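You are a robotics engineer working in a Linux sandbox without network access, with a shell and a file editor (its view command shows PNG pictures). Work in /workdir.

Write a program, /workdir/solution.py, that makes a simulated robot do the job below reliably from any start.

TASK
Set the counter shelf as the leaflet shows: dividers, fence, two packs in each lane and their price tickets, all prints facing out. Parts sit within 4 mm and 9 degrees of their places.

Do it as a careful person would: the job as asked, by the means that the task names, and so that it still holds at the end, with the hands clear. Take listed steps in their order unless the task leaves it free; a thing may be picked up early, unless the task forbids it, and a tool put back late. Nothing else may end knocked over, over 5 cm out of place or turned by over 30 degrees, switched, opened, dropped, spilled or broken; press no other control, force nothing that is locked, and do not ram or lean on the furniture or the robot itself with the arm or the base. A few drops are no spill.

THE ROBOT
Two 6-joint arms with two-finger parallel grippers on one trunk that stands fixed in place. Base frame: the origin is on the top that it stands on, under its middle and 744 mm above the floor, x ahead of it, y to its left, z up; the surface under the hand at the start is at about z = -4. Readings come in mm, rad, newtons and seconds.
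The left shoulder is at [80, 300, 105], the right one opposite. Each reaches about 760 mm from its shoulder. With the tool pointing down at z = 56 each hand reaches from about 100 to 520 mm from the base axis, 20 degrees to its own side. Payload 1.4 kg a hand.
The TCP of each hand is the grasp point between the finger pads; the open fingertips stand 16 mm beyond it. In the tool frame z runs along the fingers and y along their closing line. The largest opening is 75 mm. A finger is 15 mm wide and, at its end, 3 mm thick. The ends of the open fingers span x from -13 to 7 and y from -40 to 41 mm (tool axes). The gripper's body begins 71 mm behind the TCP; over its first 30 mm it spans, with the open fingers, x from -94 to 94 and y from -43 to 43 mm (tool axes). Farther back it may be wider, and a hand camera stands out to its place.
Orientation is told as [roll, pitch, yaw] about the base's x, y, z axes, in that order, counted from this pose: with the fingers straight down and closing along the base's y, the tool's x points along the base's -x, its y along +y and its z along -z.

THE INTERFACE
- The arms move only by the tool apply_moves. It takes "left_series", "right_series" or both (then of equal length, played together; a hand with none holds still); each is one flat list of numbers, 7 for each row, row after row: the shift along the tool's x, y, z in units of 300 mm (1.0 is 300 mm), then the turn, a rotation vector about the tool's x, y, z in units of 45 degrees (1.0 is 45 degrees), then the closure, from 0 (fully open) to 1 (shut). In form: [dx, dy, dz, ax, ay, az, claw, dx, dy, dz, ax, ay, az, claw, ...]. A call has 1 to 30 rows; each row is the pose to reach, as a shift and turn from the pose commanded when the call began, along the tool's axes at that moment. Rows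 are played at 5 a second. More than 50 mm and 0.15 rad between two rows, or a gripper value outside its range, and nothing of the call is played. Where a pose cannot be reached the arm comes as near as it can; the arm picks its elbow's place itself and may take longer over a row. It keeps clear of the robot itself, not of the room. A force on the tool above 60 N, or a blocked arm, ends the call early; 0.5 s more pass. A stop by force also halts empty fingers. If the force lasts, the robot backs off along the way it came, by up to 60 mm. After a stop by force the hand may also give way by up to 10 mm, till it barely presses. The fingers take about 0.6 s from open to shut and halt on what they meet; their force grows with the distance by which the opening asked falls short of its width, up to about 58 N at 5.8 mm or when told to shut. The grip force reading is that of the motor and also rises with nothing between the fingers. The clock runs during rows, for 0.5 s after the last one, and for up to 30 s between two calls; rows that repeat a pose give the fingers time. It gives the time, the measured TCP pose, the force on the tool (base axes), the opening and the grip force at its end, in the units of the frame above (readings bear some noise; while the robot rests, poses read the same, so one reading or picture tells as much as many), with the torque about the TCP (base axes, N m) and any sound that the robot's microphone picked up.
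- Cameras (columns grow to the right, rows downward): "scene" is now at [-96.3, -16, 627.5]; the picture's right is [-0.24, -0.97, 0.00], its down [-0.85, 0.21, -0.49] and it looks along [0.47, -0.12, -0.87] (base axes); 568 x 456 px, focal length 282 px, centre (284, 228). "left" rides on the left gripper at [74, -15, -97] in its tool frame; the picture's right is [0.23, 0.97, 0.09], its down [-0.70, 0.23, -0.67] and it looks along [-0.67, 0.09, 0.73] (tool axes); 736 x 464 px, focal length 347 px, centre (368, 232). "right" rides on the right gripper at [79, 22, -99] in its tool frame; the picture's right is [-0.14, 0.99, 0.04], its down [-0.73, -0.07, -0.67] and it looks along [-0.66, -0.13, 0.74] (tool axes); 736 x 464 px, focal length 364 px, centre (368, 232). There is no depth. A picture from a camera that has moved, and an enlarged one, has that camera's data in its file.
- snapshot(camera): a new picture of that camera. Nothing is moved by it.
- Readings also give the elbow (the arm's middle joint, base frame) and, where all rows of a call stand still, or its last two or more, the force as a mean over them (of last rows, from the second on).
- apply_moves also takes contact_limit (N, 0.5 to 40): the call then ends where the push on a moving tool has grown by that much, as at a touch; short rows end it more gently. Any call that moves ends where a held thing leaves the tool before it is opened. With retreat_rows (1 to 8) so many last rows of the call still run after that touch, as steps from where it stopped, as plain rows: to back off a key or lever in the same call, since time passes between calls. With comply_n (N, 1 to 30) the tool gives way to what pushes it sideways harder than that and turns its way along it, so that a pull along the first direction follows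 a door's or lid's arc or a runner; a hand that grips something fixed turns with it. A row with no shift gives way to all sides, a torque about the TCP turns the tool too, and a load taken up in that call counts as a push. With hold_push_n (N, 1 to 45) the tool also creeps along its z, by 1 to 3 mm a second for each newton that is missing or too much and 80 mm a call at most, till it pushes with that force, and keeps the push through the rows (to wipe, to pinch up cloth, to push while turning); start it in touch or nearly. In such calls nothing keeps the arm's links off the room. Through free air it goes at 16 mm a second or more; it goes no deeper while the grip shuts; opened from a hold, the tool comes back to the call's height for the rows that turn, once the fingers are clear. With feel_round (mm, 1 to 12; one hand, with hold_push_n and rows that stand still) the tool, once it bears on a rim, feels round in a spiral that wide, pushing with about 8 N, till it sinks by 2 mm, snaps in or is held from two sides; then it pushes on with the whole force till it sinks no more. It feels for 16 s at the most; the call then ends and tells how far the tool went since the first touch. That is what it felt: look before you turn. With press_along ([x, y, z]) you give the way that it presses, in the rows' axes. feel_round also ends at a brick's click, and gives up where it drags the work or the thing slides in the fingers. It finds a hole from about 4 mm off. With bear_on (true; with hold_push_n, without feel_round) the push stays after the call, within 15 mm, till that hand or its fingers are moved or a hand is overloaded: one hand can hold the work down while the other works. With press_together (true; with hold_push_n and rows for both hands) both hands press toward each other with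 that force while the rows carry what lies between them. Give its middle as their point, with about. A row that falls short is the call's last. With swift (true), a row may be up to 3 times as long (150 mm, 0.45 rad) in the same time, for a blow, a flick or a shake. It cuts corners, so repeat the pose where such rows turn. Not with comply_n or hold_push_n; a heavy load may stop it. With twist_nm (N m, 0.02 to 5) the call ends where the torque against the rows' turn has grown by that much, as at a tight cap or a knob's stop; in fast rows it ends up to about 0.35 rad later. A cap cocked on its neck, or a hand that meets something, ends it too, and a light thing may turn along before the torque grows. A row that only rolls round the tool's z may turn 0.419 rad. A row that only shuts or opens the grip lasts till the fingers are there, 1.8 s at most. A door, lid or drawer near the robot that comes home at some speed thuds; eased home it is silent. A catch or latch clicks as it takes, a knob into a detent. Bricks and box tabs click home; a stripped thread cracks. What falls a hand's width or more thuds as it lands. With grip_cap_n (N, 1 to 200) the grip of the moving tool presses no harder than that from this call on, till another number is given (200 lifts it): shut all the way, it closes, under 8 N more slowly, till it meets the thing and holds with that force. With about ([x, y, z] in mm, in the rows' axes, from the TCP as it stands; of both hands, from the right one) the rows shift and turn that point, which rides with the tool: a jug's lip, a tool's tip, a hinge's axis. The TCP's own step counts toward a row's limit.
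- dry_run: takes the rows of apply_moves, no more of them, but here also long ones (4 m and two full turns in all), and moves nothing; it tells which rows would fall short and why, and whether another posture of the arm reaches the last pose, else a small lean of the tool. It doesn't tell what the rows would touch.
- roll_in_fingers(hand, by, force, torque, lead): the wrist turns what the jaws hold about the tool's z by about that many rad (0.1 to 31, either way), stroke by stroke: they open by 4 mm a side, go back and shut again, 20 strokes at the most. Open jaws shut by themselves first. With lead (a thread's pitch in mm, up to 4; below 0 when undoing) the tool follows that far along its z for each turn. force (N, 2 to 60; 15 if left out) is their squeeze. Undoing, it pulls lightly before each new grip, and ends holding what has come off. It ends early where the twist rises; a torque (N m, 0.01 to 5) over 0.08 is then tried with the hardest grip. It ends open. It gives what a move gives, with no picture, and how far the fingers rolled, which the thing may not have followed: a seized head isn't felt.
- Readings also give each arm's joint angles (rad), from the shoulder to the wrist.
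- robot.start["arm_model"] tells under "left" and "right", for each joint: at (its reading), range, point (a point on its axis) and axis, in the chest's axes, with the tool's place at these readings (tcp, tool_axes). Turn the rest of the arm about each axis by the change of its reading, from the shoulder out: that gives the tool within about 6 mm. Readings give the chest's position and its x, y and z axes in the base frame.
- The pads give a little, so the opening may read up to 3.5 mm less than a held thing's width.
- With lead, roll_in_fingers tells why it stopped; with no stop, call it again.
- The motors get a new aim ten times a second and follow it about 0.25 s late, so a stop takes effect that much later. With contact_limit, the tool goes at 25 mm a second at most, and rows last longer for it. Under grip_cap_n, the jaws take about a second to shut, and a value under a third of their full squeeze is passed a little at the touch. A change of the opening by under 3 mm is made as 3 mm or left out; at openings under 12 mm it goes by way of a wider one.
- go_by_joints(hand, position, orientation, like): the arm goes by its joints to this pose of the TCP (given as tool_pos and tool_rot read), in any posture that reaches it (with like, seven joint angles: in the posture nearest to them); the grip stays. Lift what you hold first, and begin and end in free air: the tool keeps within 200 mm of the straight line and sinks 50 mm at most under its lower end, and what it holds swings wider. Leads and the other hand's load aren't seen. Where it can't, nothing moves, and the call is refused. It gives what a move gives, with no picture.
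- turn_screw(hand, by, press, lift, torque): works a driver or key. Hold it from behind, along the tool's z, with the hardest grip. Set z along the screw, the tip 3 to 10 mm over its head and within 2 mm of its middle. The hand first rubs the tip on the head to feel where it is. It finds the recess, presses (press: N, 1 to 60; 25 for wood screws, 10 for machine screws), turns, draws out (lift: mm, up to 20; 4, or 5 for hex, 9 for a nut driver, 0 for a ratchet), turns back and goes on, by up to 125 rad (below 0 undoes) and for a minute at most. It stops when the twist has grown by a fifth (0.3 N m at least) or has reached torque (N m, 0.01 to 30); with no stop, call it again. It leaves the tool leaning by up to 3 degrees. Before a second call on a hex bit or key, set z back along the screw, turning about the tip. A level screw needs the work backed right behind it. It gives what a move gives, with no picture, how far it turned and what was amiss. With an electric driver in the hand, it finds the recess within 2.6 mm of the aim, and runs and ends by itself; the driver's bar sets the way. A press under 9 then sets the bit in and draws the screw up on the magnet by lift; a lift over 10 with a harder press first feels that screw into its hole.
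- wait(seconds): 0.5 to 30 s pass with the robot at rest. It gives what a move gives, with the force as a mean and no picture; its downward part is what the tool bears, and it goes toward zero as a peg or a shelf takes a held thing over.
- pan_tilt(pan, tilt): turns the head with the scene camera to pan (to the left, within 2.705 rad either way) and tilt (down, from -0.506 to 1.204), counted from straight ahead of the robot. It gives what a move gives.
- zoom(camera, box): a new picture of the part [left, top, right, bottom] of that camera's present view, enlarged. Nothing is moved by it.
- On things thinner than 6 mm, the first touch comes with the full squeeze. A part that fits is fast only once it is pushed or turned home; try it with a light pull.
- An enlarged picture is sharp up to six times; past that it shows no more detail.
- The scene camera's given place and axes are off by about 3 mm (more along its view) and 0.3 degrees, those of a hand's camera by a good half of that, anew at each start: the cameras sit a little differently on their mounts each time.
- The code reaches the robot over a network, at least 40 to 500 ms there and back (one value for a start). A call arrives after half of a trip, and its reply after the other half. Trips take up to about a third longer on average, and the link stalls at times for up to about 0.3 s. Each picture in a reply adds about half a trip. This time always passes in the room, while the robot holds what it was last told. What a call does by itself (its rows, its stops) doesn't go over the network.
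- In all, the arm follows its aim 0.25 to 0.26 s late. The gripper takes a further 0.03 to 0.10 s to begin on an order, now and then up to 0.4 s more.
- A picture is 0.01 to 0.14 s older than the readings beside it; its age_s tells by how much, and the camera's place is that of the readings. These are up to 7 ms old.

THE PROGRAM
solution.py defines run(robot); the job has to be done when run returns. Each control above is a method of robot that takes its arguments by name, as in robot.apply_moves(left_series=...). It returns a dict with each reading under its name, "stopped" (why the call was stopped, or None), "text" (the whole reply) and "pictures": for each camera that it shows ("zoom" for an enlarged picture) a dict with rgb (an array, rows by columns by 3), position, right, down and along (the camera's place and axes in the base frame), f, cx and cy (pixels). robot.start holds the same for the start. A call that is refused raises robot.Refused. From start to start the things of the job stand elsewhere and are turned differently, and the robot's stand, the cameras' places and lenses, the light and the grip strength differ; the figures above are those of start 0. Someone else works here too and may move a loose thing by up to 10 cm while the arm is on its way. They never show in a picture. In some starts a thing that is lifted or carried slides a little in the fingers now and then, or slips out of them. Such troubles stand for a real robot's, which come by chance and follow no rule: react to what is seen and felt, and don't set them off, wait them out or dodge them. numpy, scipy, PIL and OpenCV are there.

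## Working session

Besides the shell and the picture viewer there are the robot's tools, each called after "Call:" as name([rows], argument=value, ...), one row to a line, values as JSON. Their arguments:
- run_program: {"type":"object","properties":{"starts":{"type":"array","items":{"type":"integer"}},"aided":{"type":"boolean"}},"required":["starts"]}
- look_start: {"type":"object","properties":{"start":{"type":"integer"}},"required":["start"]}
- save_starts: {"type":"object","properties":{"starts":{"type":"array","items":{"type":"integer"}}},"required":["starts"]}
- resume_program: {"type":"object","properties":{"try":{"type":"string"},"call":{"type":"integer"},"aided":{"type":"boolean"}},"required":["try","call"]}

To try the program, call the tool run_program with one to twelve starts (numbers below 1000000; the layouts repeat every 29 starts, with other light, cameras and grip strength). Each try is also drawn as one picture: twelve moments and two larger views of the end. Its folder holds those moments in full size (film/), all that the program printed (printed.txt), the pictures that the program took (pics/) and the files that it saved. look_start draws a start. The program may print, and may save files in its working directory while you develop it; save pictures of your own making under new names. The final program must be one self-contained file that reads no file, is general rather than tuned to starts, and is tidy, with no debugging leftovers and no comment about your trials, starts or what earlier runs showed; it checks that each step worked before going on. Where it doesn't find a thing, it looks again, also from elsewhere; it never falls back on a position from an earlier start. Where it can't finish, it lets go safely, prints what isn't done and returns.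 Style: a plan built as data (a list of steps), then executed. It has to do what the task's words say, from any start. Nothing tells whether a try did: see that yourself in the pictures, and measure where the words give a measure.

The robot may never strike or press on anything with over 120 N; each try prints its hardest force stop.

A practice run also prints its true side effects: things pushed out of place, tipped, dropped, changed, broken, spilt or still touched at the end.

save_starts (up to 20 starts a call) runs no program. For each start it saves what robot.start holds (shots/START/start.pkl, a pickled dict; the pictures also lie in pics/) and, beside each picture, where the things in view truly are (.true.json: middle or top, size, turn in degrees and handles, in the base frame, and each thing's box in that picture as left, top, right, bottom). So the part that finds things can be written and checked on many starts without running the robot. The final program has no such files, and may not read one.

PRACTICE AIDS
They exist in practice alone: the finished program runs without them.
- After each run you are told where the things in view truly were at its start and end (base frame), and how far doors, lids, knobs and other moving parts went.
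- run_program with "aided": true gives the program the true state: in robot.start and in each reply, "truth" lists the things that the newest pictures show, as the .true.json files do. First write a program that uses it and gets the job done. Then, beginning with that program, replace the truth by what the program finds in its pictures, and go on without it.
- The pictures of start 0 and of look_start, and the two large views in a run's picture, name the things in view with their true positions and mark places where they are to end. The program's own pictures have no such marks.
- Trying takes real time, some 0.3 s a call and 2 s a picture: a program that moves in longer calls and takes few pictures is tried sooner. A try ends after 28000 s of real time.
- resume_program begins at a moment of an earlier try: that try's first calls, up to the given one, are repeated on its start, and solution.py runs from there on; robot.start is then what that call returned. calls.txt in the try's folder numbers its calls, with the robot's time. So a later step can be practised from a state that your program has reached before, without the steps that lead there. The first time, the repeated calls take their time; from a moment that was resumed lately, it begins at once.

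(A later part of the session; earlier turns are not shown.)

```bash
cd /workdir && ls && ls runs | tail -15 && wc -l src/*.py && grep -h PRINT runs/068_start203/log.txt | head -40
```

```text
dev
exp
pics
runs
shots
solution.py
src
start0
v
066_start133
067_start129
067_start133
068_start129
068_start133
068_start135
068_start200
068_start201
068_start202
068_start203
068_start204
068_start205
068_start206
068_start207
068_start208
    19 src/00_head.py
   149 src/10_kin.py
   118 src/20_shapes.py
   151 src/22_things.py
    58 src/24_body.py
   267 src/30_vision.py
   214 src/40_survey.py
   121 src/42_fallen.py
   215 src/45_world.py
   154 src/50_arm.py
   338 src/60_plan.py
   181 src/70_rig.py
   306 src/74_scout.py
   303 src/75_work.py
   158 src/80_job.py
  2752 total
  2104 c1686 PRINT Setback: no way is found to bring the yellow ticket to its place.
  2104 c1693 PRINT Setback: no way is found to bring the yellow ticket to its place.
  2104 c1700 PRINT Setback: no way is found to bring the yellow ticket to its place.
  2104 c1707 PRINT Setback: no way is found to bring the yellow ticket to its place.
  2104 c1714 PRINT Setback: no way is found to bring the yellow ticket to its place.
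  2390 c2021 PRINT Setback: the right arm: it fell short.
  2393 c2033 PRINT Setback: no way is found to bring the yellow ticket to its place.
  2393 c2044 PRINT Setback: no way is found to bring the yellow ticket to its place.
  2393 c2055 PRINT Setback: no way is found to bring the yellow ticket to its place.
  2393 c2066 PRINT Setback: no way is found to bring the yellow ticket to its place.
  2437 c2091 PRINT Setback: no way is found to bring the yellow ticket to its place.
  2437 c2109 PRINT Setback: no way is found to bring the yellow ticket to its place.
  2437 c2127 PRINT Setback: no way is found to bring the yellow ticket to its place.
  2437 c2145 PRINT Setback: no way is found to bring the yellow ticket to its place.
  2437 c2163 PRINT Setback: no way is found to bring the yellow ticket to its place.
  2508 c2170 PRINT Not done: yellow ticket (tickets).
```

```bash
cd /workdir && cat src/60_plan.py
```

```text
# ---------------------------------------------------------------------------
# Choosing grips and routes
# ---------------------------------------------------------------------------

PARKED = np.array([0, -0.6, 1.5, -0.2, 0, 0])
STRETCHED = np.array([0, 0.2, 0.8, -0.2, 0, 0])
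READY = np.array([0, -0.45, 1.5, 1.2, 0, 0])
CARRYING = np.array([0, -0.12, 1.35, 1.45, 0, 0])
FINGERTIP = np.array([0.0, 0.0, 15.0])
# How deep the fingertips go down a part's faces, and how far off its middle.
GRIP_DEPTHS = {"pack": (22, 16), "divider": (20, 15), "fence": (15,), "ticket": (15, 12)}
GRIP_OFFSETS = {"pack": (0, 9, 22), "divider": (0, 14, 28), "fence": (15, 34), "ticket": (0, 10)}
GRIP_TILTS = np.radians((0, 10, 20, 28, 35, 41, 46, 52))
# How much wider than the part the open fingers stand, at the least and at the most.
LEAST_PLAY, MOST_PLAY = 7.0, 18.0
# How high over its seat a part is clear of what guides it there, and how high over a rack.
ENTRY_HEIGHT = {"pack": 53.0, "divider": 35.0, "fence": 21.0, "ticket": 16.0}
RACK_ENTRY = 17.0
# With the hand this clear of the robot's own body, there is no need to ask the robot.
SURELY_ALLOWED = 26.0


@dataclass(eq=False)
class Grip:
    """A way to hold a part."""
    tool: np.ndarray  # the tool's pose in the part's frame
    width: float
    cost: float

    def strain(self, part, rest):
        """How awkward the grip is when the part rests so on the table; infinite if the hand comes too low."""
        height = np.abs(rest[2]) @ part.half
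        tool = pose(UP * height, rest) @ self.tool
        if (tool[2, 2] > -0.55 or apply(tool, FINGERTIP)[2] < 2 * height - 34
                or gripper_body(self.width).placed(tool).corners()[..., 2].min() < 3):
            return math.inf
        return 6 * (1 + tool[2, 2]) ** 2


def grips_on(part, rest):
    """The grips from above on a part that rests so."""
    half, out = np.abs(rest) @ part.half, []
    for closing, flip, tilt, offset, depth in itertools.product(
            np.flatnonzero(half[:2] < (32 if part.kind == "pack" else 3)), (-1, 1), {*GRIP_TILTS, *-GRIP_TILTS},
            {side * offset for offset in GRIP_OFFSETS[part.kind] for side in (-1, 1)}, GRIP_DEPTHS[part.kind]):
        y, along = flip * np.eye(3)[closing], np.eye(3)[1 - closing]
        z = along * math.sin(tilt) - UP * math.cos(tilt)
        tip = along * (offset + 7 * math.sin(tilt)) + UP * (half[2] - depth)
        tool = pose(rotation=rest.T) @ pose(tip - FINGERTIP[2] * z, np.column_stack([np.cross(y, z), y, z]))
        cost = 1.5 * tilt ** 2 + abs(offset) / 30 + (GRIP_DEPTHS[part.kind][0] - depth) / 8
        cost += 1.5 * sum(gap(tool, failed.tool)[1] < 0.3 for failed in part.failed_grips)
        if abs(offset) < half[1 - closing] - 8 and part.body(inverse(tool)).clearance(PALM, 4)[0] > 3:
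            out.append(Grip(tool, 2 * half[closing], cost))
    return out


class Site:
    """A pose in which a part rests, with the shifts to its entry and to where it hovers clear of its neighbours."""

    def __init__(self, world, part, at, slant=0.0):
        self.at, self.seat = at, world.seat_of(at)
        self.slant = pose(rotation=rot_x(slant))  # how the hand leans across the part as it takes it
        self.slotted = self.seat is not None and part.kind != "pack"
        self.upper = at[:3, :3] @ rest_of(at)[2]  # the way that its uppermost face looks
        self.level = max(part.body(at).corners()[0] @ self.upper)
        self.foot = np.array([*at[:2, 3], part.body(at).corners()[..., 2].min()])
        self.entry = self.find_entry(world, part)
        self.hover = self.find_hover(world, part)

    def find_entry(self, world, part):
        """The rise at which the part is clear of the shelf's guides, even if it is a little astray."""
        if self.seat is None:
            return UP * RACK_ENTRY * part.scale
        entry, guides = UP * ENTRY_HEIGHT[part.kind] * part.scale, bodies((world.shelf, *world.seated), [part])
        astray = [(-6, -10, 0), (6, -10, 0)] @ world.shelf.at[:3, :3].T
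        while part.body([shifted(self.at, entry + by) for by in astray]).clearance(guides, 2).min() < 2:
            entry += 3 * UP
        return entry

    def find_hover(self, world, part):
        """The shift, a little beyond the entry, that takes the part farthest from everything else."""
        ways = np.array([(aside * math.cos(turn), aside * math.sin(turn), up) for up in (8, 22, 40)
                         for aside in (0, 12, 24) for turn in np.arange(8) * math.pi / 4 + yaw_of(self.at)])
        others = bodies(world.known, [part]) + world.clutter + POLE.grown(8) + joined(map(stand_body, HANDS))

        def spaces(share):
            return part.body([shifted(self.at, self.entry + share * way) for way in ways]).clearance(others, 18)

        merit = spaces(1) + 3 * np.minimum(spaces(0.5) - spaces(0), 0)
        return self.entry + ways[np.argmax(merit - 0.12 * ways[:, 2] - 0.25 * np.hypot(*ways[:, :2].T))]

    def way_out(self, grip, beyond=20.0):
        """The shift that takes the fingertips so far beyond the part."""
        return self.upper * (self.level + beyond - apply(self.at @ grip.tool, FINGERTIP) @ self.upper)

    def postures(self, arm, grip, margin=0.05, lean=0.0):
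        """The postures at rest, with the fingers clear of the part, at the entry and hovering; or None."""
        tool, out = self.at @ grip.tool @ self.slant, []
        for shift, pivot in ((0 * UP, self.foot), (self.way_out(grip), apply(tool, FINGERTIP)),
                             (self.entry, self.foot), (self.hover, self.foot)):
            out.append(arm.reach_leaning(shifted(tool, shift), pivot + shift, lean + shift[2] / 260, margin))
            if out[-1] is None:
                return None
        return np.array(out)


class Room:
    """The room that one arm has among the things, the walls and the rest of the robot."""

    def __init__(self, world, arm, but=()):
        self.arm, other = arm, HANDS[arm.hand == "left"]
        self.things = bodies(world.known, but)
        self.fixed = self.things + world.clutter + world.walls + boxes([(-150, 1000), (-1500, 1500), (-60, TABLE)])
        self.pillars = (POLE + joined(map(pillar_body, HANDS))).placed(pose(arm.errors[8:11]))
        self.robot = POLE.grown(13) + stand_body(other) + arm_body(other, PARKED)

    def gaps(self, postures, opening, load=Boxes()):
        """For each posture, by how much the load, the fingers, the hand, the links and the robot itself are clear."""
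        arm, count = self.arm, len(postures)
        gripper, fingers = gripper_body(opening, arm.mount[:3, 3]), 2 * len(FINGER)
        near = (gripper + load).placed([arm.tool(q) for q in postures])
        near = near.clearance(self.fixed + self.pillars, 60).reshape(count, -1)
        links = arm_body(arm.hand, [q + arm.bend(q, arm.errors) for q in postures]).placed(pose(arm.errors[8:11]))
        links = links.clearance(self.fixed + self.robot, 70).reshape(count, -1)
        own = []
        for q, row in zip(postures, near):
            joints, _, tool = chain(arm.hand, q)
            rest = stand_body(arm.hand) + arm_body(arm.hand, q)[:4] + self.robot
            spaces = (gripper + load).placed(tool).clearance(rest, 40)
            body, camera, held = np.split(spaces, [len(gripper) - 2, len(gripper)])
            row[len(gripper):] = np.minimum(row[len(gripper):], held + 5)
            own.append(min(body.min() + 6, camera.min() + 16, (joints[4] - arm.base) @ rot_z(q[0])[:, 0] - 30))
        return np.column_stack([near[:, len(gripper):].min(axis=1, initial=60), near[:, :fingers].min(axis=1),
                                near[:, fingers:len(gripper)].min(axis=1) - 3, links[:, 2:].min(axis=1) - 15, own])

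    def site_cost(self, part, grip, site):
        """How awkward it is to have the part at this site in this grip; infinite if it can't be done."""
        postures, shut = site.postures(self.arm, grip), fingers_body(max(0, grip.width - 4))
        if postures is None or shut.placed(site.at @ grip.tool).clearance(self.things, 1).min() < 0:
            return math.inf
        gaps = self.gaps(postures, grip.width + LEAST_PLAY, part.body(inverse(grip.tool)))
        gaps[:3, 0] = 60
        least = gaps.min(axis=0)
        if least.min() < 0 or not all(self.arm.is_allowed(self.arm, q) for q in postures[gaps[:, 4] < SURELY_ALLOWED]):
            return math.inf
        outline, eye = part.shape.rows[::12, :3] * part.scale, (grip.tool @ self.arm.mount)[:3, 3]
        hidden = np.mean([self.things.hide(apply(site.at, eye) + shift, apply(site.at, outline) + shift).any(axis=1)
                          for shift in (0 * UP, site.entry)])
        to_limits = np.minimum(postures[0] - Q_LOW, Q_HIGH - postures[0])
        tight = np.concatenate([1 - least / (10, 5, 14, 40, 42), 1 - to_limits / 0.25]).clip(0)
        stretch = (np.linalg.norm(site.at[:2, 3] - self.arm.base[:2]) - 330) / 250
        straight = max(0.0, 0.9 - postures[0, 2]) / 0.3
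        return float(2 * tight @ tight + 3 * hidden ** 2 + stretch ** 2 + (1 + 2 * site.slotted) * straight ** 2)

    def exits(self, q):
        """The posture itself, and postures in which the tool has risen from there."""
        tool = self.arm.tool(q)
        shifts = [tool[:3, :3] @ aside * (1, 1, 0) + UP * up for up in (45, 110)
                  for aside in ((0, 0, 0), (40, 0, 0), (-40, 0, 0), (0, 40, 0), (0, -40, 0))]
        risen = [self.arm.reach_leaning(shifted(tool, shift), tool[:3, 3] + shift, 0.6) for shift in shifts]
        swung = [q - by * np.array(joints) for by in (0.25, 0.5)
                 for joints in ((0, 1, 0, 0, 0, 0), (0, 0, 1.4, 0, 0, 0))]
        return [q, *(each for each in risen + swung if each is not None and np.all(each > Q_LOW + 0.05))]

    def route(self, start, goal, opening, load=Boxes(), margin=24.0):
        """Postures that lead from start to goal clear of everything, or None. Near its ends the way may be narrow."""
        margins = (margin,) * 4 + (SURELY_ALLOWED + 6,)
        ends = self.gaps([start, goal], opening, load)

        @cache
        def clear(a, b, share):
            path = np.linspace(a, b, 2 + int(way_length([a, b]) / 25))
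            for some in (path[first::4] for first in (2, 0, 1, 3) if first < len(path)):
                wanted = np.minimum(*(gaps + 0.06 * (np.abs(some - end) @ LEVERS)[:, None]
                                      for gaps, end in zip(ends, (start, goal)))).clip(max=margins)
                if np.any(self.gaps(some, opening, load) < wanted - (1 - share) * np.maximum(wanted, 6)):
                    return False
            return True

        ways = []
        for a, b in itertools.product(self.exits(start), self.exits(goal)):
            ways += [[start, a, *(np.r_[end[0], via[1:5], end[5]] for via in vias for end in (a, b)), b, goal]
                     for vias in ((), (CARRYING,), (READY,), (PARKED,))]
        for share, way in itertools.product((0.85, 0.45), sorted(ways, key=way_length)):
            legs = [(tuple(a), tuple(b)) for a, b in zip(way, way[1:])]
            if all(clear(*leg, share) for leg in (legs[0], legs[-1], *legs[1:-1])):
                return way
        return None


@dataclass(eq=False)
class Move:
    """A part to be taken in a grip at one site and left at another. A part that is held has no source."""
    arm: Arm
    part: Thing
    grip: Grip
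    source: Site
    target: Site
    cost: float

    def present_hold(self, world):
        """The one way to hold the part that is left once it is in the fingers."""
        return [(0.0, Room(world, self.arm), Grip(inverse(self.arm.held()), self.grip.width, 0.0), None)]

    def has_routes(self, world):
        """Whether the arm can get to the source, and from there to the target with the part."""
        arm, grip = self.arm, self.grip
        take, put = (site.postures(arm, grip) if site else [arm.q] * 4 for site in (self.source, self.target))
        return (Room(world, arm, [self.part]).route(take[3], put[3], grip.width, self.part.body(inverse(grip.tool)))
                and Room(world, arm).route(arm.q, take[1], grip.width + LEAST_PLAY))


def best_of_each_sort(options, part, rest):
    """Of some ways to hold a part that is to rest so, the best for each arm, site and rough turn of the tool."""
    sorts = {}
    weighed = [(option[0] + option[2].strain(part, rest), option) for option in options if option[0] < math.inf]
    for weight, option in sorted(weighed, key=lambda each: each[0]):
        _, room, grip, site = option
        if weight < math.inf:
            sorts.setdefault((room, site, *np.sign(grip.tool[:3, 1:3].round(2)).ravel()), option)
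    return list(sorts.values())


def relay_moves(world, part, takes, puts, rest=UPRIGHT, shunned=Boxes()):
    """Moves to a free spot of the table, where the part rests so that it can be taken in a grip of `puts`."""
    takes, puts, guesses = best_of_each_sort(takes, part, rest), best_of_each_sort(puts, part, rest), []

    def rough(option, at):
        cost, room, grip, _ = option
        q = room.arm.reach(at @ grip.tool, 0.2)
        stretch = np.linalg.norm(at[:2, 3] - room.arm.base[:2]) - 330
        return math.inf if q is None else cost + grip.cost + (stretch / 250) ** 2 + 0.1 * q[5] ** 2

    for at, space in world.free_poses(part, rest, shunned) if takes and puts else ():
        pair = [min(((rough(option, at), option) for option in options), key=lambda each: each[0])
                for options in (takes, puts)]
        guesses.append((pair[0][0] + pair[1][0] + 12 / space, at, pair[0][1], pair[1][1]))
    moves, risk = [], 1.5 if part.kind == "pack" else 5
    for guess, at, take, put in sorted(guesses, key=lambda each: each[0])[:60]:
        if guess < math.inf and len(moves) < 8:
            site = Site(world, part, at)
            cost = guess + sum(room.site_cost(part, grip, site) for _, room, grip, _ in (take, put))
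            if cost < math.inf:
                moves.append(Move(take[1].arm, part, take[2], take[3], site, cost + risk))
    return moves


def first_of(moves):
    return next(filter(None, moves), None)


def best_move(world, moves):
    moves = sorted(moves, key=lambda each: each.cost)[:6]
    return first_of(move for move in moves if move.cost < math.inf and move.has_routes(world))


def ways_to_hold(world, arms, part, site):
    """Each grip of each arm on the part at this site, as (cost, room, grip, site)."""
    return [(room.site_cost(part, grip, site), room, grip, site)
            for room in [Room(world, arm, [part]) for arm in arms] for grip in grips_on(part, rest_of(site.at))]


def ways_to_take(world, arms, part):
    """The ways to hold a part where it is. If all are cramped, the hand may also slant a little."""
    ways = ways_to_hold(world, arms, part, Site(world, part, part.at))
    for slant in (-0.06, 0.06) if all(way[0] > 2.5 for way in ways) else ():
        site = Site(world, part, part.at, slant)
        ways += [(cost + 0.3, *rest) for cost, *rest in ways_to_hold(world, arms, part, site)]
    return ways


def choose_move(world, arms, parts, seat, begun=None):
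    """The best move that brings one of these parts to its seat in the shelf, or to a spot on the way there.

    With a move that is begun, the part stays in its grip.
    """
    moves, options = [], []
    for part in parts:
        targets = [Site(world, part, world.shelf.at @ seat @ turn) for turn in part.likenesses]
        takes = begun.present_hold(world) if begun else ways_to_take(world, arms, part)
        moves += [Move(room.arm, part, grip, source, target, cost + grip.cost + room.site_cost(part, grip, target))
                  for cost, room, grip, source in takes if cost < math.inf for target in targets]
        options.append((part, takes, targets))
    direct = best_move(world, moves)
    if direct and (begun or direct.cost < 3.5):
        return direct
    relay = best_move(world, [move for part, takes, targets in options for move in relay_moves(
        world, part, takes, [put for target in targets for put in ways_to_hold(world, arms, part, target)])])
    return min(filter(None, (direct, relay)), key=lambda each: each.cost, default=None)


def choose_rolling_move(world, arms, part):
    """A move that stands a fallen part up, or else leaves it where it can be given a quarter turn; or None."""
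    if rest_of(part.at) is UPRIGHT:
        return None
    takes, rooms = ways_to_take(world, arms, part), [Room(world, arm, [part]) for arm in arms]

    def moves(rest, onward):
        puts = [(grip.cost + grip.strain(part, onward), room, grip, None)
                for grip in grips_on(part, rest) for room in rooms]
        return relay_moves(world, part, takes, puts, rest)

    return first_of(best_move(world, [move for rest in rests for move in moves(rest, onward)])
                    for rests, onward in (([UPRIGHT], UPRIGHT), (LYING, UPRIGHT), ([UPSIDE_DOWN], LYING[0])))


def choose_clearing_move(world, arms, part):
    """A move that takes a pack away from beside the part, or None."""
    packs = [each for each in world.loose if each.kind == "pack" and each is not part]
    beside = boxes([(-130, 130)] * 3).placed(part.at)
    for pack in sorted(packs, key=lambda each: gap(each.at, part.at)[0]):
        if gap(pack.at, part.at)[0] < 150:
            takes = ways_to_take(world, arms, pack)
            move = best_move(world, relay_moves(world, pack, takes, takes, shunned=beside))
            if move:
                return move
    return None


def choose_way_aside(world, part, takes):
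    """The best move that leaves a part on the table, upright if it can be."""
    return first_of(best_move(world, relay_moves(world, part, takes, takes, rest)) for rest in RESTS)


def choose_next_move(world, arms, parts, seat):
    """A move toward having one of these parts at the seat. Whatever is amiss there is dealt with first."""
    place = parts[0].body(world.shelf.at @ seat)
    for other in world.seated:
        if other.body().clearance(place, 1)[0] < -3:
            if other not in parts:
                return choose_way_aside(world, other, ways_to_take(world, arms, other))
            parts = [other]
    groups = [group for group in ([part for part in parts if part.seat is not None], parts) if group]
    remedies = choose_rolling_move, choose_clearing_move
    return (first_of(choose_move(world, arms, group, seat) for group in groups)
            or first_of(choose(world, arms, part) for choose in remedies for part in parts))
```

```bash
cd /workdir && cat src/80_job.py && ls runs/068_start203 | head -50 && ls dev
```

```text
# ---------------------------------------------------------------------------
# The plan
# ---------------------------------------------------------------------------

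# How far off its place a part may seem: distance and angle, with room for the cameras' errors.
TOLERANCE = (3.0, math.radians(6))
MOST_TURNS = 5
# What may end an action early: a setback, or a picture that leaves too little to reckon with.
MISHAPS = (Setback, ValueError, IndexError, cv2.error)


@dataclass(eq=False)
class Step:
    """One part to be put at (x, y) of the shelf, turned by yaw."""
    stage: str
    kind: str
    colour: str
    x: float
    y: float
    yaw: float = 0.0
    turns: int = 0  # how often it has been worked at

    def __str__(self):
        return f"{self.colour or ''} {self.kind}".strip()

    def seat(self, part):
        """The part's pose in the shelf's frame."""
        return pose(np.array([self.x, self.y, SEAT_LEVEL]) * part.scale + UP * part.half[2], rot_z(self.yaw))

    def met_by(self, part, tolerance=TOLERANCE):
        return str(part) == str(self) and part.seat is not None and any(
            np.all(np.less(gap(part.seat @ turn, self.seat(part)), tolerance)) for turn in part.likenesses)

    def claims(self, part):
        """Whether the part is roughly at this step's place."""
        return self.met_by(part, (12.0, math.radians(30)))

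    def is_done(self, world):
        return any(map(self.met_by, world.parts))


def build_plan(lanes):
    """The leaflet's steps. In each row the low packs go first, so that the fingers find room beside the others."""
    lane_x = {colour: (lane - 1.5) * LANE_PITCH for lane, colour in enumerate(lanes)}
    plan = [Step("dividers", "divider", None, x, DIVIDER_Y, math.pi / 2) for x in (-LANE_PITCH, 0, LANE_PITCH)]
    plan += [Step("fence", "fence", None, 0, FENCE_Y)]
    for stage, y in (("back row", BACK_ROW_Y), ("front row", FRONT_ROW_Y)):
        plan += [Step(stage, "pack", colour, lane_x[colour], y) for colour in sorted(lanes, key=PACK_HEIGHT.get)]
    return plan + [Step("tickets", "ticket", colour, lane_x[colour], TICKET_Y) for colour in lanes]


def advance(worker, step, plan):
    """Make one move toward the step's end."""
    world, arms = worker.world, worker.rig.arms
    worker.watch_shelf()
    if worker.is_holding:
        worker.show_part()
        move = choose_move(world, arms, [worker.move.part], step.seat(worker.move.part), worker.move)
        if move is None:
            raise Setback(f"no way is found to set the {step} down")
        return worker.leave(move)
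    worker.watch_loose_parts()
    for part in world.missing:
        if part.last is not None:
            worker.hunt(part)
    parts = [part for part in world.parts
             if str(part) == str(step) and not any(other.claims(part) for other in plan if other is not step)]
    if all(part.at is None for part in parts) or world.missing != worker.given_up:
        worker.survey()
    parts = [part for part in parts if part.at is not None]
    if not parts:
        raise Setback(f"no {step} is to be seen")
    for part in parts:
        worker.check_facing(part)
    move = choose_next_move(world, arms, parts, step.seat(parts[0]))
    if move is None:
        raise Setback(f"no way is found to bring the {step} to its place")
    if move.arm.sightings < ENOUGH_SIGHTINGS:
        return worker.calibrate(move.arm)
    worker.take(move)
    worker.watch_shelf()
    return worker.leave(move)


def put_aside(worker):
    """Stand the held part on a free spot of the table."""
    move = choose_way_aside(worker.world, worker.move.part, worker.move.present_hold(worker.world))
    if move is None:
        raise Setback(f"no spot is found for the {worker.move.part}")
    worker.leave(move)


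def attempt(worker, action, *arguments):
    """Do an action; if it meets a setback, tell of it and free the hand. Returns whether it went through."""
    try:
        action(worker, *arguments)
    except MISHAPS as mishap:
        print(f"Setback: {mishap}.")
        worker.back_off()
        return False
    return True


def insist(worker, action):
    """Attempt an action till it goes through, three times at the most."""
    return any(attempt(worker, action) for _ in range(3))


def persist(worker, is_done, action, *arguments):
    """Repeat an action till its end is reached, or it has met too many setbacks. Returns whether it is reached."""
    setbacks = 0
    for _ in range(12):
        if is_done() or setbacks >= 5:
            break
        setbacks += not attempt(worker, action, *arguments)
    return is_done()


def work_at(worker, step, plan):
    """Give a step one turn. Returns whether the hands are free afterwards."""
    step.turns += 1
    persist(worker, lambda: step.is_done(worker.world), advance, step, plan)
    return any(persist(worker, lambda: not worker.is_holding, action) for action in (put_aside, Worker.lay_down))


def carry_out(worker, steps, plan):
    """Do these steps and check them; what is amiss gets another turn. Returns whether the hands are free."""
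    for _ in range(3):
        due = [step for step in steps if step.turns < MOST_TURNS and not step.is_done(worker.world)]
        if not due:
            break
        if not all(work_at(worker, step, plan) for step in due):
            return False
        insist(worker, Worker.review)
    return True


def run(robot):
    """Read the leaflet, build the plan from it, and carry that out stage by stage."""
    worker = Worker(robot)
    world = worker.world
    for arm in worker.rig.arms:
        with suppress(Setback):
            worker.rig.wake(arm)
    if not persist(worker, lambda: world.lanes, Worker.survey):
        print("Not done: the shelf and its leaflet were not found, so nothing was moved.")
        return
    plan = build_plan(world.lanes)
    begun = []
    for _, stage in itertools.groupby(plan, key=lambda step: step.stage):
        begun += stage
        if not carry_out(worker, begun, plan):
            break
    insist(worker, Worker.park)
    undone = [f"{step} ({step.stage})" for step in plan if not step.is_done(world)]
    print(f"Not done: {', '.join(undone)}." if undone else "The shelf is set as the leaflet shows.")
calls.txt
f001loc0.jpg
f002loc0.jpg
f003loc0.jpg
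f004loc0.jpg
f005loc0.jpg
f007re0.jpg
f008re0.jpg
f009re0.jpg
f010loc0.jpg
f011loc0.jpg
f012loc0.jpg
f013loc0.jpg
f014loc0.jpg
f015loc0.jpg
f016loc0.jpg
f017w0.jpg
f018loc0.jpg
f019loc0.jpg
f020re0.jpg
f020re1.jpg
f022re0.jpg
f023re0.jpg
f024re0.jpg
f025loc0.jpg
f026loc0.jpg
f027w0.jpg
f028loc0.jpg
f029loc0.jpg
f030re0.jpg
f030re1.jpg
f032re0.jpg
f033re0.jpg
f034re0.jpg
f035loc0.jpg
f036loc0.jpg
f037loc0.jpg
f038loc0.jpg
f039re0.jpg
f039re1.jpg
f040loc0.jpg
f041re0.jpg
f041re1.jpg
f042re0.jpg
f042re1.jpg
f043re0.jpg
f043re1.jpg
f045loc0.jpg
f046loc0.jpg
f047loc0.jpg
a3.py
aim.py
aim2.py
armerr.py
b1.py
b2.py
b3.py
b4.py
ba.py
cache
d1.py
d20.py
d21.py
d6.py
d7.py
drops.py
e1.py
ed.py
ek.py
errs.py
f1.py
f2.py
f3.py
f4.py
fit0.pkl
fit1.pkl
fpar.sh
g1.py
g2.py
g3.py
g4.py
give.py
gq.py
gr2.py
gr3.py
grips.py
grips2.py
h1.py
h2.py
h3.py
hb.py
hc.py
hu.py
jumps.py
k1.py
k2.py
ld.py
lg.sh
lib.py
lq.py
m.py
mk.sh
mkd.sh
mke.sh
mm.py
mont.py
n1.py
o1.py
o2.py
o3.py
o4.py
o5.py
o6.py
odd.py
old
p1.py
p2.py
p3.py
p4.py
par.sh
pics.py
pm.py
pq.npy
pq.py
r1.py
r2.py
r3.py
rd.py
rec
replay.py
replay2.py
replay3.py
rp.py
rq.py
rqs.py
s1.py
s2.py
s3.py
s4.py
s5.py
s6.py
s7.py
s8.py
same.py
shelfp.py
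slides.py
spot.py
st.py
sum.py
sv.py
t1.py
t104.py
t2.py
t3.py
tr.py
trim.py
truth.pkl
tt.py
w1.py
w2.py
w3.py
wp.py
wq.py
wq2.py
wqs.py
```

```bash
cd /workdir && grep -n "c16[6-9][0-9] " runs/068_start203/log.txt | cut -c1-220 | head -60; cat dev/replay*.py | head -120
```

```text
852:  2052 c1661   locate r True s0.77/409 [-1.  -0.9 -0.3 -0.1  0.1 -0.1]
853:  2052 c1661   shelf r True #242 s0.75/245 [-0.5 -0.9 -0.6  0.   0.1 -0.1]
854:  2052 c1661   part [True, None] [-0.5  0.1 -0.2 -0.   0.1  0. ]
855:  2052 c1661   hold ticket [-0.4  0.1 -1.7 -0.   0.   0. ] foot [-0.5 -0.2 16.4 -0.1 -0.1 -0.3] ERR [ 0.8  0.  -0. ] t0 F [0.1, 0.7, -0.4]
856:  2057 c1662   glide 4 off [-0.3 -0.2 -0.6] trim [-0.5  0.4 -0.2]
857:  2060 c1663   glide 4 off [-0.3  1.1  1.1] trim [-0.5  0.4 -0.2]
858:  2060 c1665   locate r True s0.79/357 [-0.6  1.  -0.2 -0.2  0.   0. ]
859:  2060 c1665   shelf r True #243 s0.74/226 [-0.2  0.6 -0.4 -0.1  0.1  0. ]
860:  2060 c1665   part [True, None] [-0.5  0.1 -0.2 -0.   0.2  0. ]
861:  2060 c1665   hold ticket [-0.4  0.1 -1.8 -0.   0.1  0. ] foot [ 0.  -0.4  0.5 -0.1  0.1  0. ] ERR [ 0.2 -0.2  0.2] t0 F [0.9, 0.3, 1.7]
862:  2064 c1666   open 12.0 12.1 0.1
863:  2069 c1667   glide 12 off [-0.7 -1.  -1.2] trim [-0.5  0.4  0. ]
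864:  2069 c1669   locate r True s0.76/539 [ 0.7 -1.2  0.7  0.   0.  -0.2]
865:  2069 c1669   shelf r True #244 s0.75/330 [ 0.6 -0.9  0.3  0.  -0.1 -0.2]
866:  2069 c1669   refit red ticket True #245 s0.86/67 [-0.1 -0.4  0.   0.  -0.  -0.1] front 0.8 [-96.8 -56.   31.2  -0.    0.   -0.1] ERR [ 0.3  0.3 -0.3] t0
867:  2069 c1669 STEP ticket red True
868:  2078 c1673   locate r True s0.81/388 [-0.4  1.1 -0.5 -0.5 -0.   0.1]
869:  2078 c1673   refit yellow ticket True #246 s0.85/99 [ 0.2 -0.7 -0.2  0.   0.  -0.2] front 0.1 False ERR [ 0.3  0.6 -0.3] t0
870:  2078 c1673   refit blue ticket None #247 s0.00/0.0 [0. 0. 0. 0. 0. 0.] front 0.1 False 
871:  2088 c1676   locate r True s0.81/269 [ 0.7  0.3  0.7  0.1 -0.1  0. ]
872:  2088 c1676   refit yellow ticket True #248 s0.78/70 [ 0.1  0.6  0.  -0.   0.  -0. ] front 0.2 False ERR [ 0.2 -0.  -0.3] t0
873:  2088 c1676   refit blue ticket True #249 s0.83/85 [ 0.  -0.  -0.1 -0.   0.  -0.2] front 0.1 False ERR [-0.2 -0.9 -0.2] t0
874:  2091 c1678   locate r True s0.78/1234 [ 0.1  0.4 -1.1 -0.1  0.   0.1]
875:  2091 c1678   refit yellow ticket True #250 s0.91/99 [ 0.3 -0.1 -0.1  0.   0.  -0.4] front 0.5 False ERR [-0.1  0.  -0.5] t0
876:  2104 c1681   locate l True s0.69/808 [-1.  -0.   1.6 -0.4  0.4  0. ]
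877:  2104 c1681   refit yellow ticket True #251 s0.88/99 [-1.1 -0.8  0.1 -0.   0.   0.5] front 0.7 False ERR [ 0.9  0.9 -0.4] t0
878:  2104 c1686 MOVE yellow ticket None
879:  2104 c1686 PRINT Setback: no way is found to bring the yellow ticket to its place.
880:  2104 c1693 MOVE yellow ticket None
881:  2104 c1693 PRINT Setback: no way is found to bring the yellow ticket to its place.
"""replay a recorded run offline; collect the inputs of watch_part / refit of plates"""
import os; os.environ['OMP_NUM_THREADS']=os.environ['OPENBLAS_NUM_THREADS']='1'
import sys,pickle,glob,json,cv2,types,numpy as np,math
cv2.setNumThreads(1)
class End(BaseException): pass
class Refused(Exception): pass
class Replay:
    Refused=Refused
    def __init__(s,run):
        s.dir='/workdir/runs/'+run; s.start=pickle.load(open(s.dir+'/start.pkl','rb')); s.n=0; s.rec={}; s.truth=None
        with open(s.dir+'/replies.pkl','rb') as f:
            while True:
                try: r=pickle.load(f)
                except EOFError: break
                s.rec[r[0]]=r
        s.files=iter([f for f in sorted(glob.glob(s.dir+'/pics/*.png'),key=lambda f:int(f.split('/')[-1].split('_')[0])) if not f.split('/')[-1].startswith('000')])
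        s.truths={int(l.split(' ',1)[0]):l.split(' ',1)[1] for l in open(s.dir+'/truth.txt')} if os.path.exists(s.dir+'/truth.txt') else {}
        s.recent=[]
    def __getattr__(s,name):
        def g(**k):
            s.n+=1
            if s.n>max(s.rec): raise End('end')
            if s.n not in s.rec: raise Refused('refused')
            _,n,args,reply,pics=s.rec[s.n]
            if n!=name or set(args)!=set(k): raise End(f'diverged at {s.n}: {name} vs {n}')
            reply=dict(reply); reply['pictures']={}
            if n in('zoom','snapshot'):
                f=next(s.files)
                for c,p in pics.items(): reply['pictures'][c]={**p,'rgb':cv2.imread(f)[:,:,::-1].copy(),'file':f}
            if s.n in s.truths: s.recent=(s.recent+[json.loads(s.truths[s.n])])[-2:]
            return reply
        return g
def module(path):
    m=types.ModuleType('sol'); sys.modules['sol']=m
    exec(compile(open(path).read().split('# ---- debug layer')[0],path,'exec'),m.__dict__)
    init=m.View.__init__
    def i2(s,picture,*a,**k): init(s,picture,*a,**k); s.file=picture.get('file')
    m.View.__init__=i2
    m.View.__getstate__=lambda s:{k:v for k,v in vars(s).items() if k not in('rgb','edge_maps')}
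    def ss(s,d): s.__dict__.update(d); s.rgb=cv2.imread(s.file)[:,:,::-1].copy()
    m.View.__setstate__=ss
    m.Arm.__getstate__=lambda s:{k:v for k,v in vars(s).items() if k!='is_allowed'}
    m.World.__getstate__=lambda s:{k:v for k,v in vars(s).items() if k not in('bare','taken','racks')}
    return m
def current():
    open('/tmp/cur%d.py'%os.getpid(),'w').write(''.join(open(f).read() for f in sorted(glob.glob('/workdir/src/*.py')))); return module('/tmp/cur%d.py'%os.getpid())
KIND={'shelf divider':'divider','front fence':'fence','tape pack':'red pack','crayon box':'yellow pack','chalk box':'blue pack','glue stick pack':'orange pack'}
if __name__=='__main__':
  for run in sys.argv[1:]:
    R=Replay(run); m=module(R.dir+'/solution.py'); out=[]; W=[]
    wi=m.Worker.__init__
    def w2(s,*a): wi(s,*a); W.append(s)
    m.Worker.__init__=w2
    wp=m.Arm.watch_part
    def wp2(s,*a): out.append(('watch',R.n,str(s.part),R.recent,pickle.dumps((s,a,W[0].world)))); return wp(s,*a)
    m.Arm.watch_part=wp2
    rf=m.Scout.refit
    def rf2(s,part,*a,**k):
        if part.seat is not None or part.kind!='pack': out.append(('refit '+sys._getframe(1).f_code.co_name,R.n,str(part),R.recent,pickle.dumps((s.world,part,a,k))))
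        return rf(s,part,*a,**k)
    lo=m.Arm.learn
    def lo2(s,view,shape,scale,seems,noise,blockers):
        if sys._getframe(1).f_code.co_name!='locate': return lo(s,view,shape,scale,seems,noise,blockers)
        blob=pickle.dumps((s,view,shape,noise)); f=lo(s,view,shape,scale,seems,noise,blockers)
        if f.support<.68 and f.seen>60 and s.sightings>4: out.append(('locate',R.n,(f.support,f.seen),None,blob))
        return f
    m.Arm.learn=lo2
    wa=m.work_at
    def wa2(w,step,*a):
        if os.environ.get('ONLY') and step.kind not in os.environ['ONLY']: raise End('enough')
        return wa(w,step,*a)
    m.work_at=wa2
    m.Scout.refit=rf2; m.print=lambda *a:0
    try: m.run(R); e='done'
    except End as x: e=str(x)
    print(run,e,R.n,len(out),flush=True); os.makedirs('/workdir/dev/rec',exist_ok=True); pickle.dump(out,open(f'/workdir/dev/rec/{run}{os.environ.get("ONLY","")}.pkl','wb'))
"""replay.py srcdir run... : replays a run through its own sources and stores the filter's events"""
import sys,glob,pickle,json,os,cv2,numpy as np
os.chdir('/workdir')
for f in sorted(glob.glob(sys.argv[1]+'/*.py')): exec(compile(open(f).read(),f,'exec'))
class Fake:
    class Refused(Exception): pass
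    def __init__(s,run):
        s.R=[]; f=open(f'runs/{run}/replies.pkl','rb')
        try:
            while 1: s.R.append(pickle.load(f))
        except EOFError: pass
        s.F=sorted(glob.glob(f'runs/{run}/pics/*.png'),key=lambda f:int(f.split('/')[-1].split('_')[0]))[3:]; s.n=0
        p=f'runs/{run}/start.pkl'; s.start=pickle.load(open(p if os.path.exists(p) else f"shots/{run.split('start')[1]}/start.pkl",'rb'))
    def __getattr__(s,name):
        def g(**k):
            s.n,n,k0,r,P=s.R.pop(0); assert n==name,(s.n,n,name)
            for c,p in P.items():
                p['file']=s.F.pop(0); assert c in p['file'],(c,p['file']); p['rgb']=cv2.imread(p['file'])[:,:,::-1]
            return {**r,'pictures':P}
        return g
B=lambda b:(b.centres,b.axes,b.halves)
def W(): return [(t.kind,t.colour,t.at,t.scale,t.seat is not None) for t in S['w'].world.known]
def V(v): return (v.pic,v.at,B(v.blockers))
def pre(cls,name,fn):
    f=getattr(cls,name)
    def g(s,*a,**k): fn(s,*a,**k); return f(s,*a,**k)
    setattr(cls,name,g)
S={}
def ev(*a): S['E'].append((S['r'].n,*a))
pre(View,'__init__',lambda s,p,*a,**k:setattr(s,'pic',{a:b for a,b in p.items() if a!='rgb'}))
pre(Worker,'__init__',lambda s,*a:S.update(w=s))
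def V(v): return (v.pic,v.at,B(v.blockers),v.white)
_refit=Scout.refit
def refit(s,part,views,*a,**k):
    r=_refit(s,part,views,*a,**k); ev('refit',r,(part.kind,part.colour,part.at,part.scale,part.seat is not None,part.front),[V(v) for v in views],B(bodies(s.world.known,[part]))); return r
Scout.refit=refit
pre(World,'take_in_parts',lambda s,v:ev('take_in',V(v),W(),B(s.walls)))
for name in sys.argv[2:]:
    S.update(E=[],r=Fake(name))
    try: run(S['r'])
    except AssertionError as e: print('diverged',e)
    pickle.dump(S['E'],open(f'runs/{name}/events.pkl','wb')); print(name,S['r'].n,len(S['E']))
"""replay.py srcdir run... : replays a run through its own sources and stores the filter's events"""
import sys,glob,pickle,json,os,cv2,numpy as np
```

```bash
cd /workdir && ls runs/068_start203 | grep -v jpg; cat dev/mkd.sh; ls exp; ls -t dev | head -20; cat dev/p4.py; cat dev/st.py
```

```text
calls.txt
film
film.png
log.txt
pics
printed.txt
replies.pkl
solution.py
start.pkl
state252.pkl
state253.pkl
state254.pkl
state255.pkl
state256.pkl
state300.pkl
state301.pkl
state302.pkl
state303.pkl
state320.pkl
state321.pkl
state322.pkl
state323.pkl
state324.pkl
truth.txt
#!/bin/bash
cd /workdir; cat src/*.py exp/dbg.py > solution.py; echo "D.limit=${1:-99}" >> solution.py; python -c "import solution"
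base.py
dbg.py
e1.py
e2.py
e20.py
e21.py
e3.py
e30.py
e31.py
e32.py
e33.py
e34.py
e35.py
e36.py
e4.py
e40.py
e5.py
e6.py
g0.py
g1.py
g2.py
old
spot.py
pq.npy
pq.py
pm.py
gq.py
hc.py
cache
hb.py
hu.py
t104.py
grips2.py
pics.py
same.py
rd.py
rec
replay.py
rq.py
rqs.py
lq.py
from p1 import *
for s in (4,11):
    W,arms=setup(s); plan=build_plan(W.lanes)
    for st,p in zip(plan[:3],W.parts): p.seat=st.seat(p); W.move_shelf(W.shelf.at)
    p=W.parts[3]; src=Site(W,p,p.at); TG=[Site(W,p,W.shelf.at@plan[3].seat(p)@t) for t in p.likenesses]
    print(s,[(str(t),apply(inverse(p.at),t.at[:3,3])[:2].round().tolist()) for t in W.loose if t.kind=='pack' and gap(t.at,p.at)[0]<190])
    for a in arms:
        r=Room(W,a,[p]); o=[]
        for g in grips_on(p):
            Q=src.postures(a,g,.05)
            if Q is None: continue
            G=gripper_body(11,a.mount[:3,3]).placed(a.tool(Q[0])); c=[(G.clearance(t.body(),30).min(),str(t),G.clearance(t.body(),30).argmin()) for t in W.known if t is not p]
            o.append((min(c),g.tool[0,3].round(),round(g.tool[0,2],2),g.tool[1,1],[round(r.site_cost(p,g,t),1) for t in [src]+TG]))
        for e in sorted(o,key=lambda e:-e[0][0])[:5]: print('  ',a.hand,round(e[0][0]),*e[0][1:],*e[1:])
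from lib import *
import pickle
def unplain(o,memo):
    if isinstance(o,dict) and '__c' in o:
        if o['__id'] in memo: return memo[o['__id']]
        x=object.__new__(globals()[o['__c']]); memo[o['__id']]=x
        for k,v in o.items():
            if not k.startswith('__'): setattr(x,k,unplain(v,memo))
        return x
    if isinstance(o,list): return [unplain(v,memo) for v in o]
    return o
def state(path):
    W,arms,parts,a=unplain(pickle.load(open(path,'rb')),{})
    for x in arms: x.is_allowed=lambda a,q:True
    return W,arms,parts,a
def limits(W,arm,p,site,grips):
    r=Room(W,arm,[p]); o=[]
    named=[(str(t),t.body()) for t in W.known if t is not p]+[('clutter',W.clutter),('pillars',r.pillars),('table',boxes([(-150, 1000), (-1500, 1500), (-60, TABLE)])),('walls',W.walls)]
    for g in grips:
        Q=site.postures(arm,g,.05)
        if Q is None: continue
        G=gripper_body(g.width+LEAST_PLAY,arm.mount[:3,3]).placed([arm.tool(q) for q in Q]); n=len(G)//4
        c=min((round(float(G.clearance(b,30).min())),t,divmod(int(G.clearance(b,30).argmin()),n)) for t,b in named)
        gp=r.gaps(Q,g.width+LEAST_PLAY,p.body(inverse(g.tool))); gp[:3,0]=60
        o.append((gp.min(),gp.min(0).round(),c,g.tool[:3,3].round(),round(math.degrees(math.acos(-g.tool[2,2]))),g.tool[:3,2].round(1),g.tool[:3,1].round(),round(r.site_cost(p,g,site),1)))
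    for e in sorted(o,key=lambda e:-e[0])[:6]: print('  ',arm.hand,*e[1:])
```

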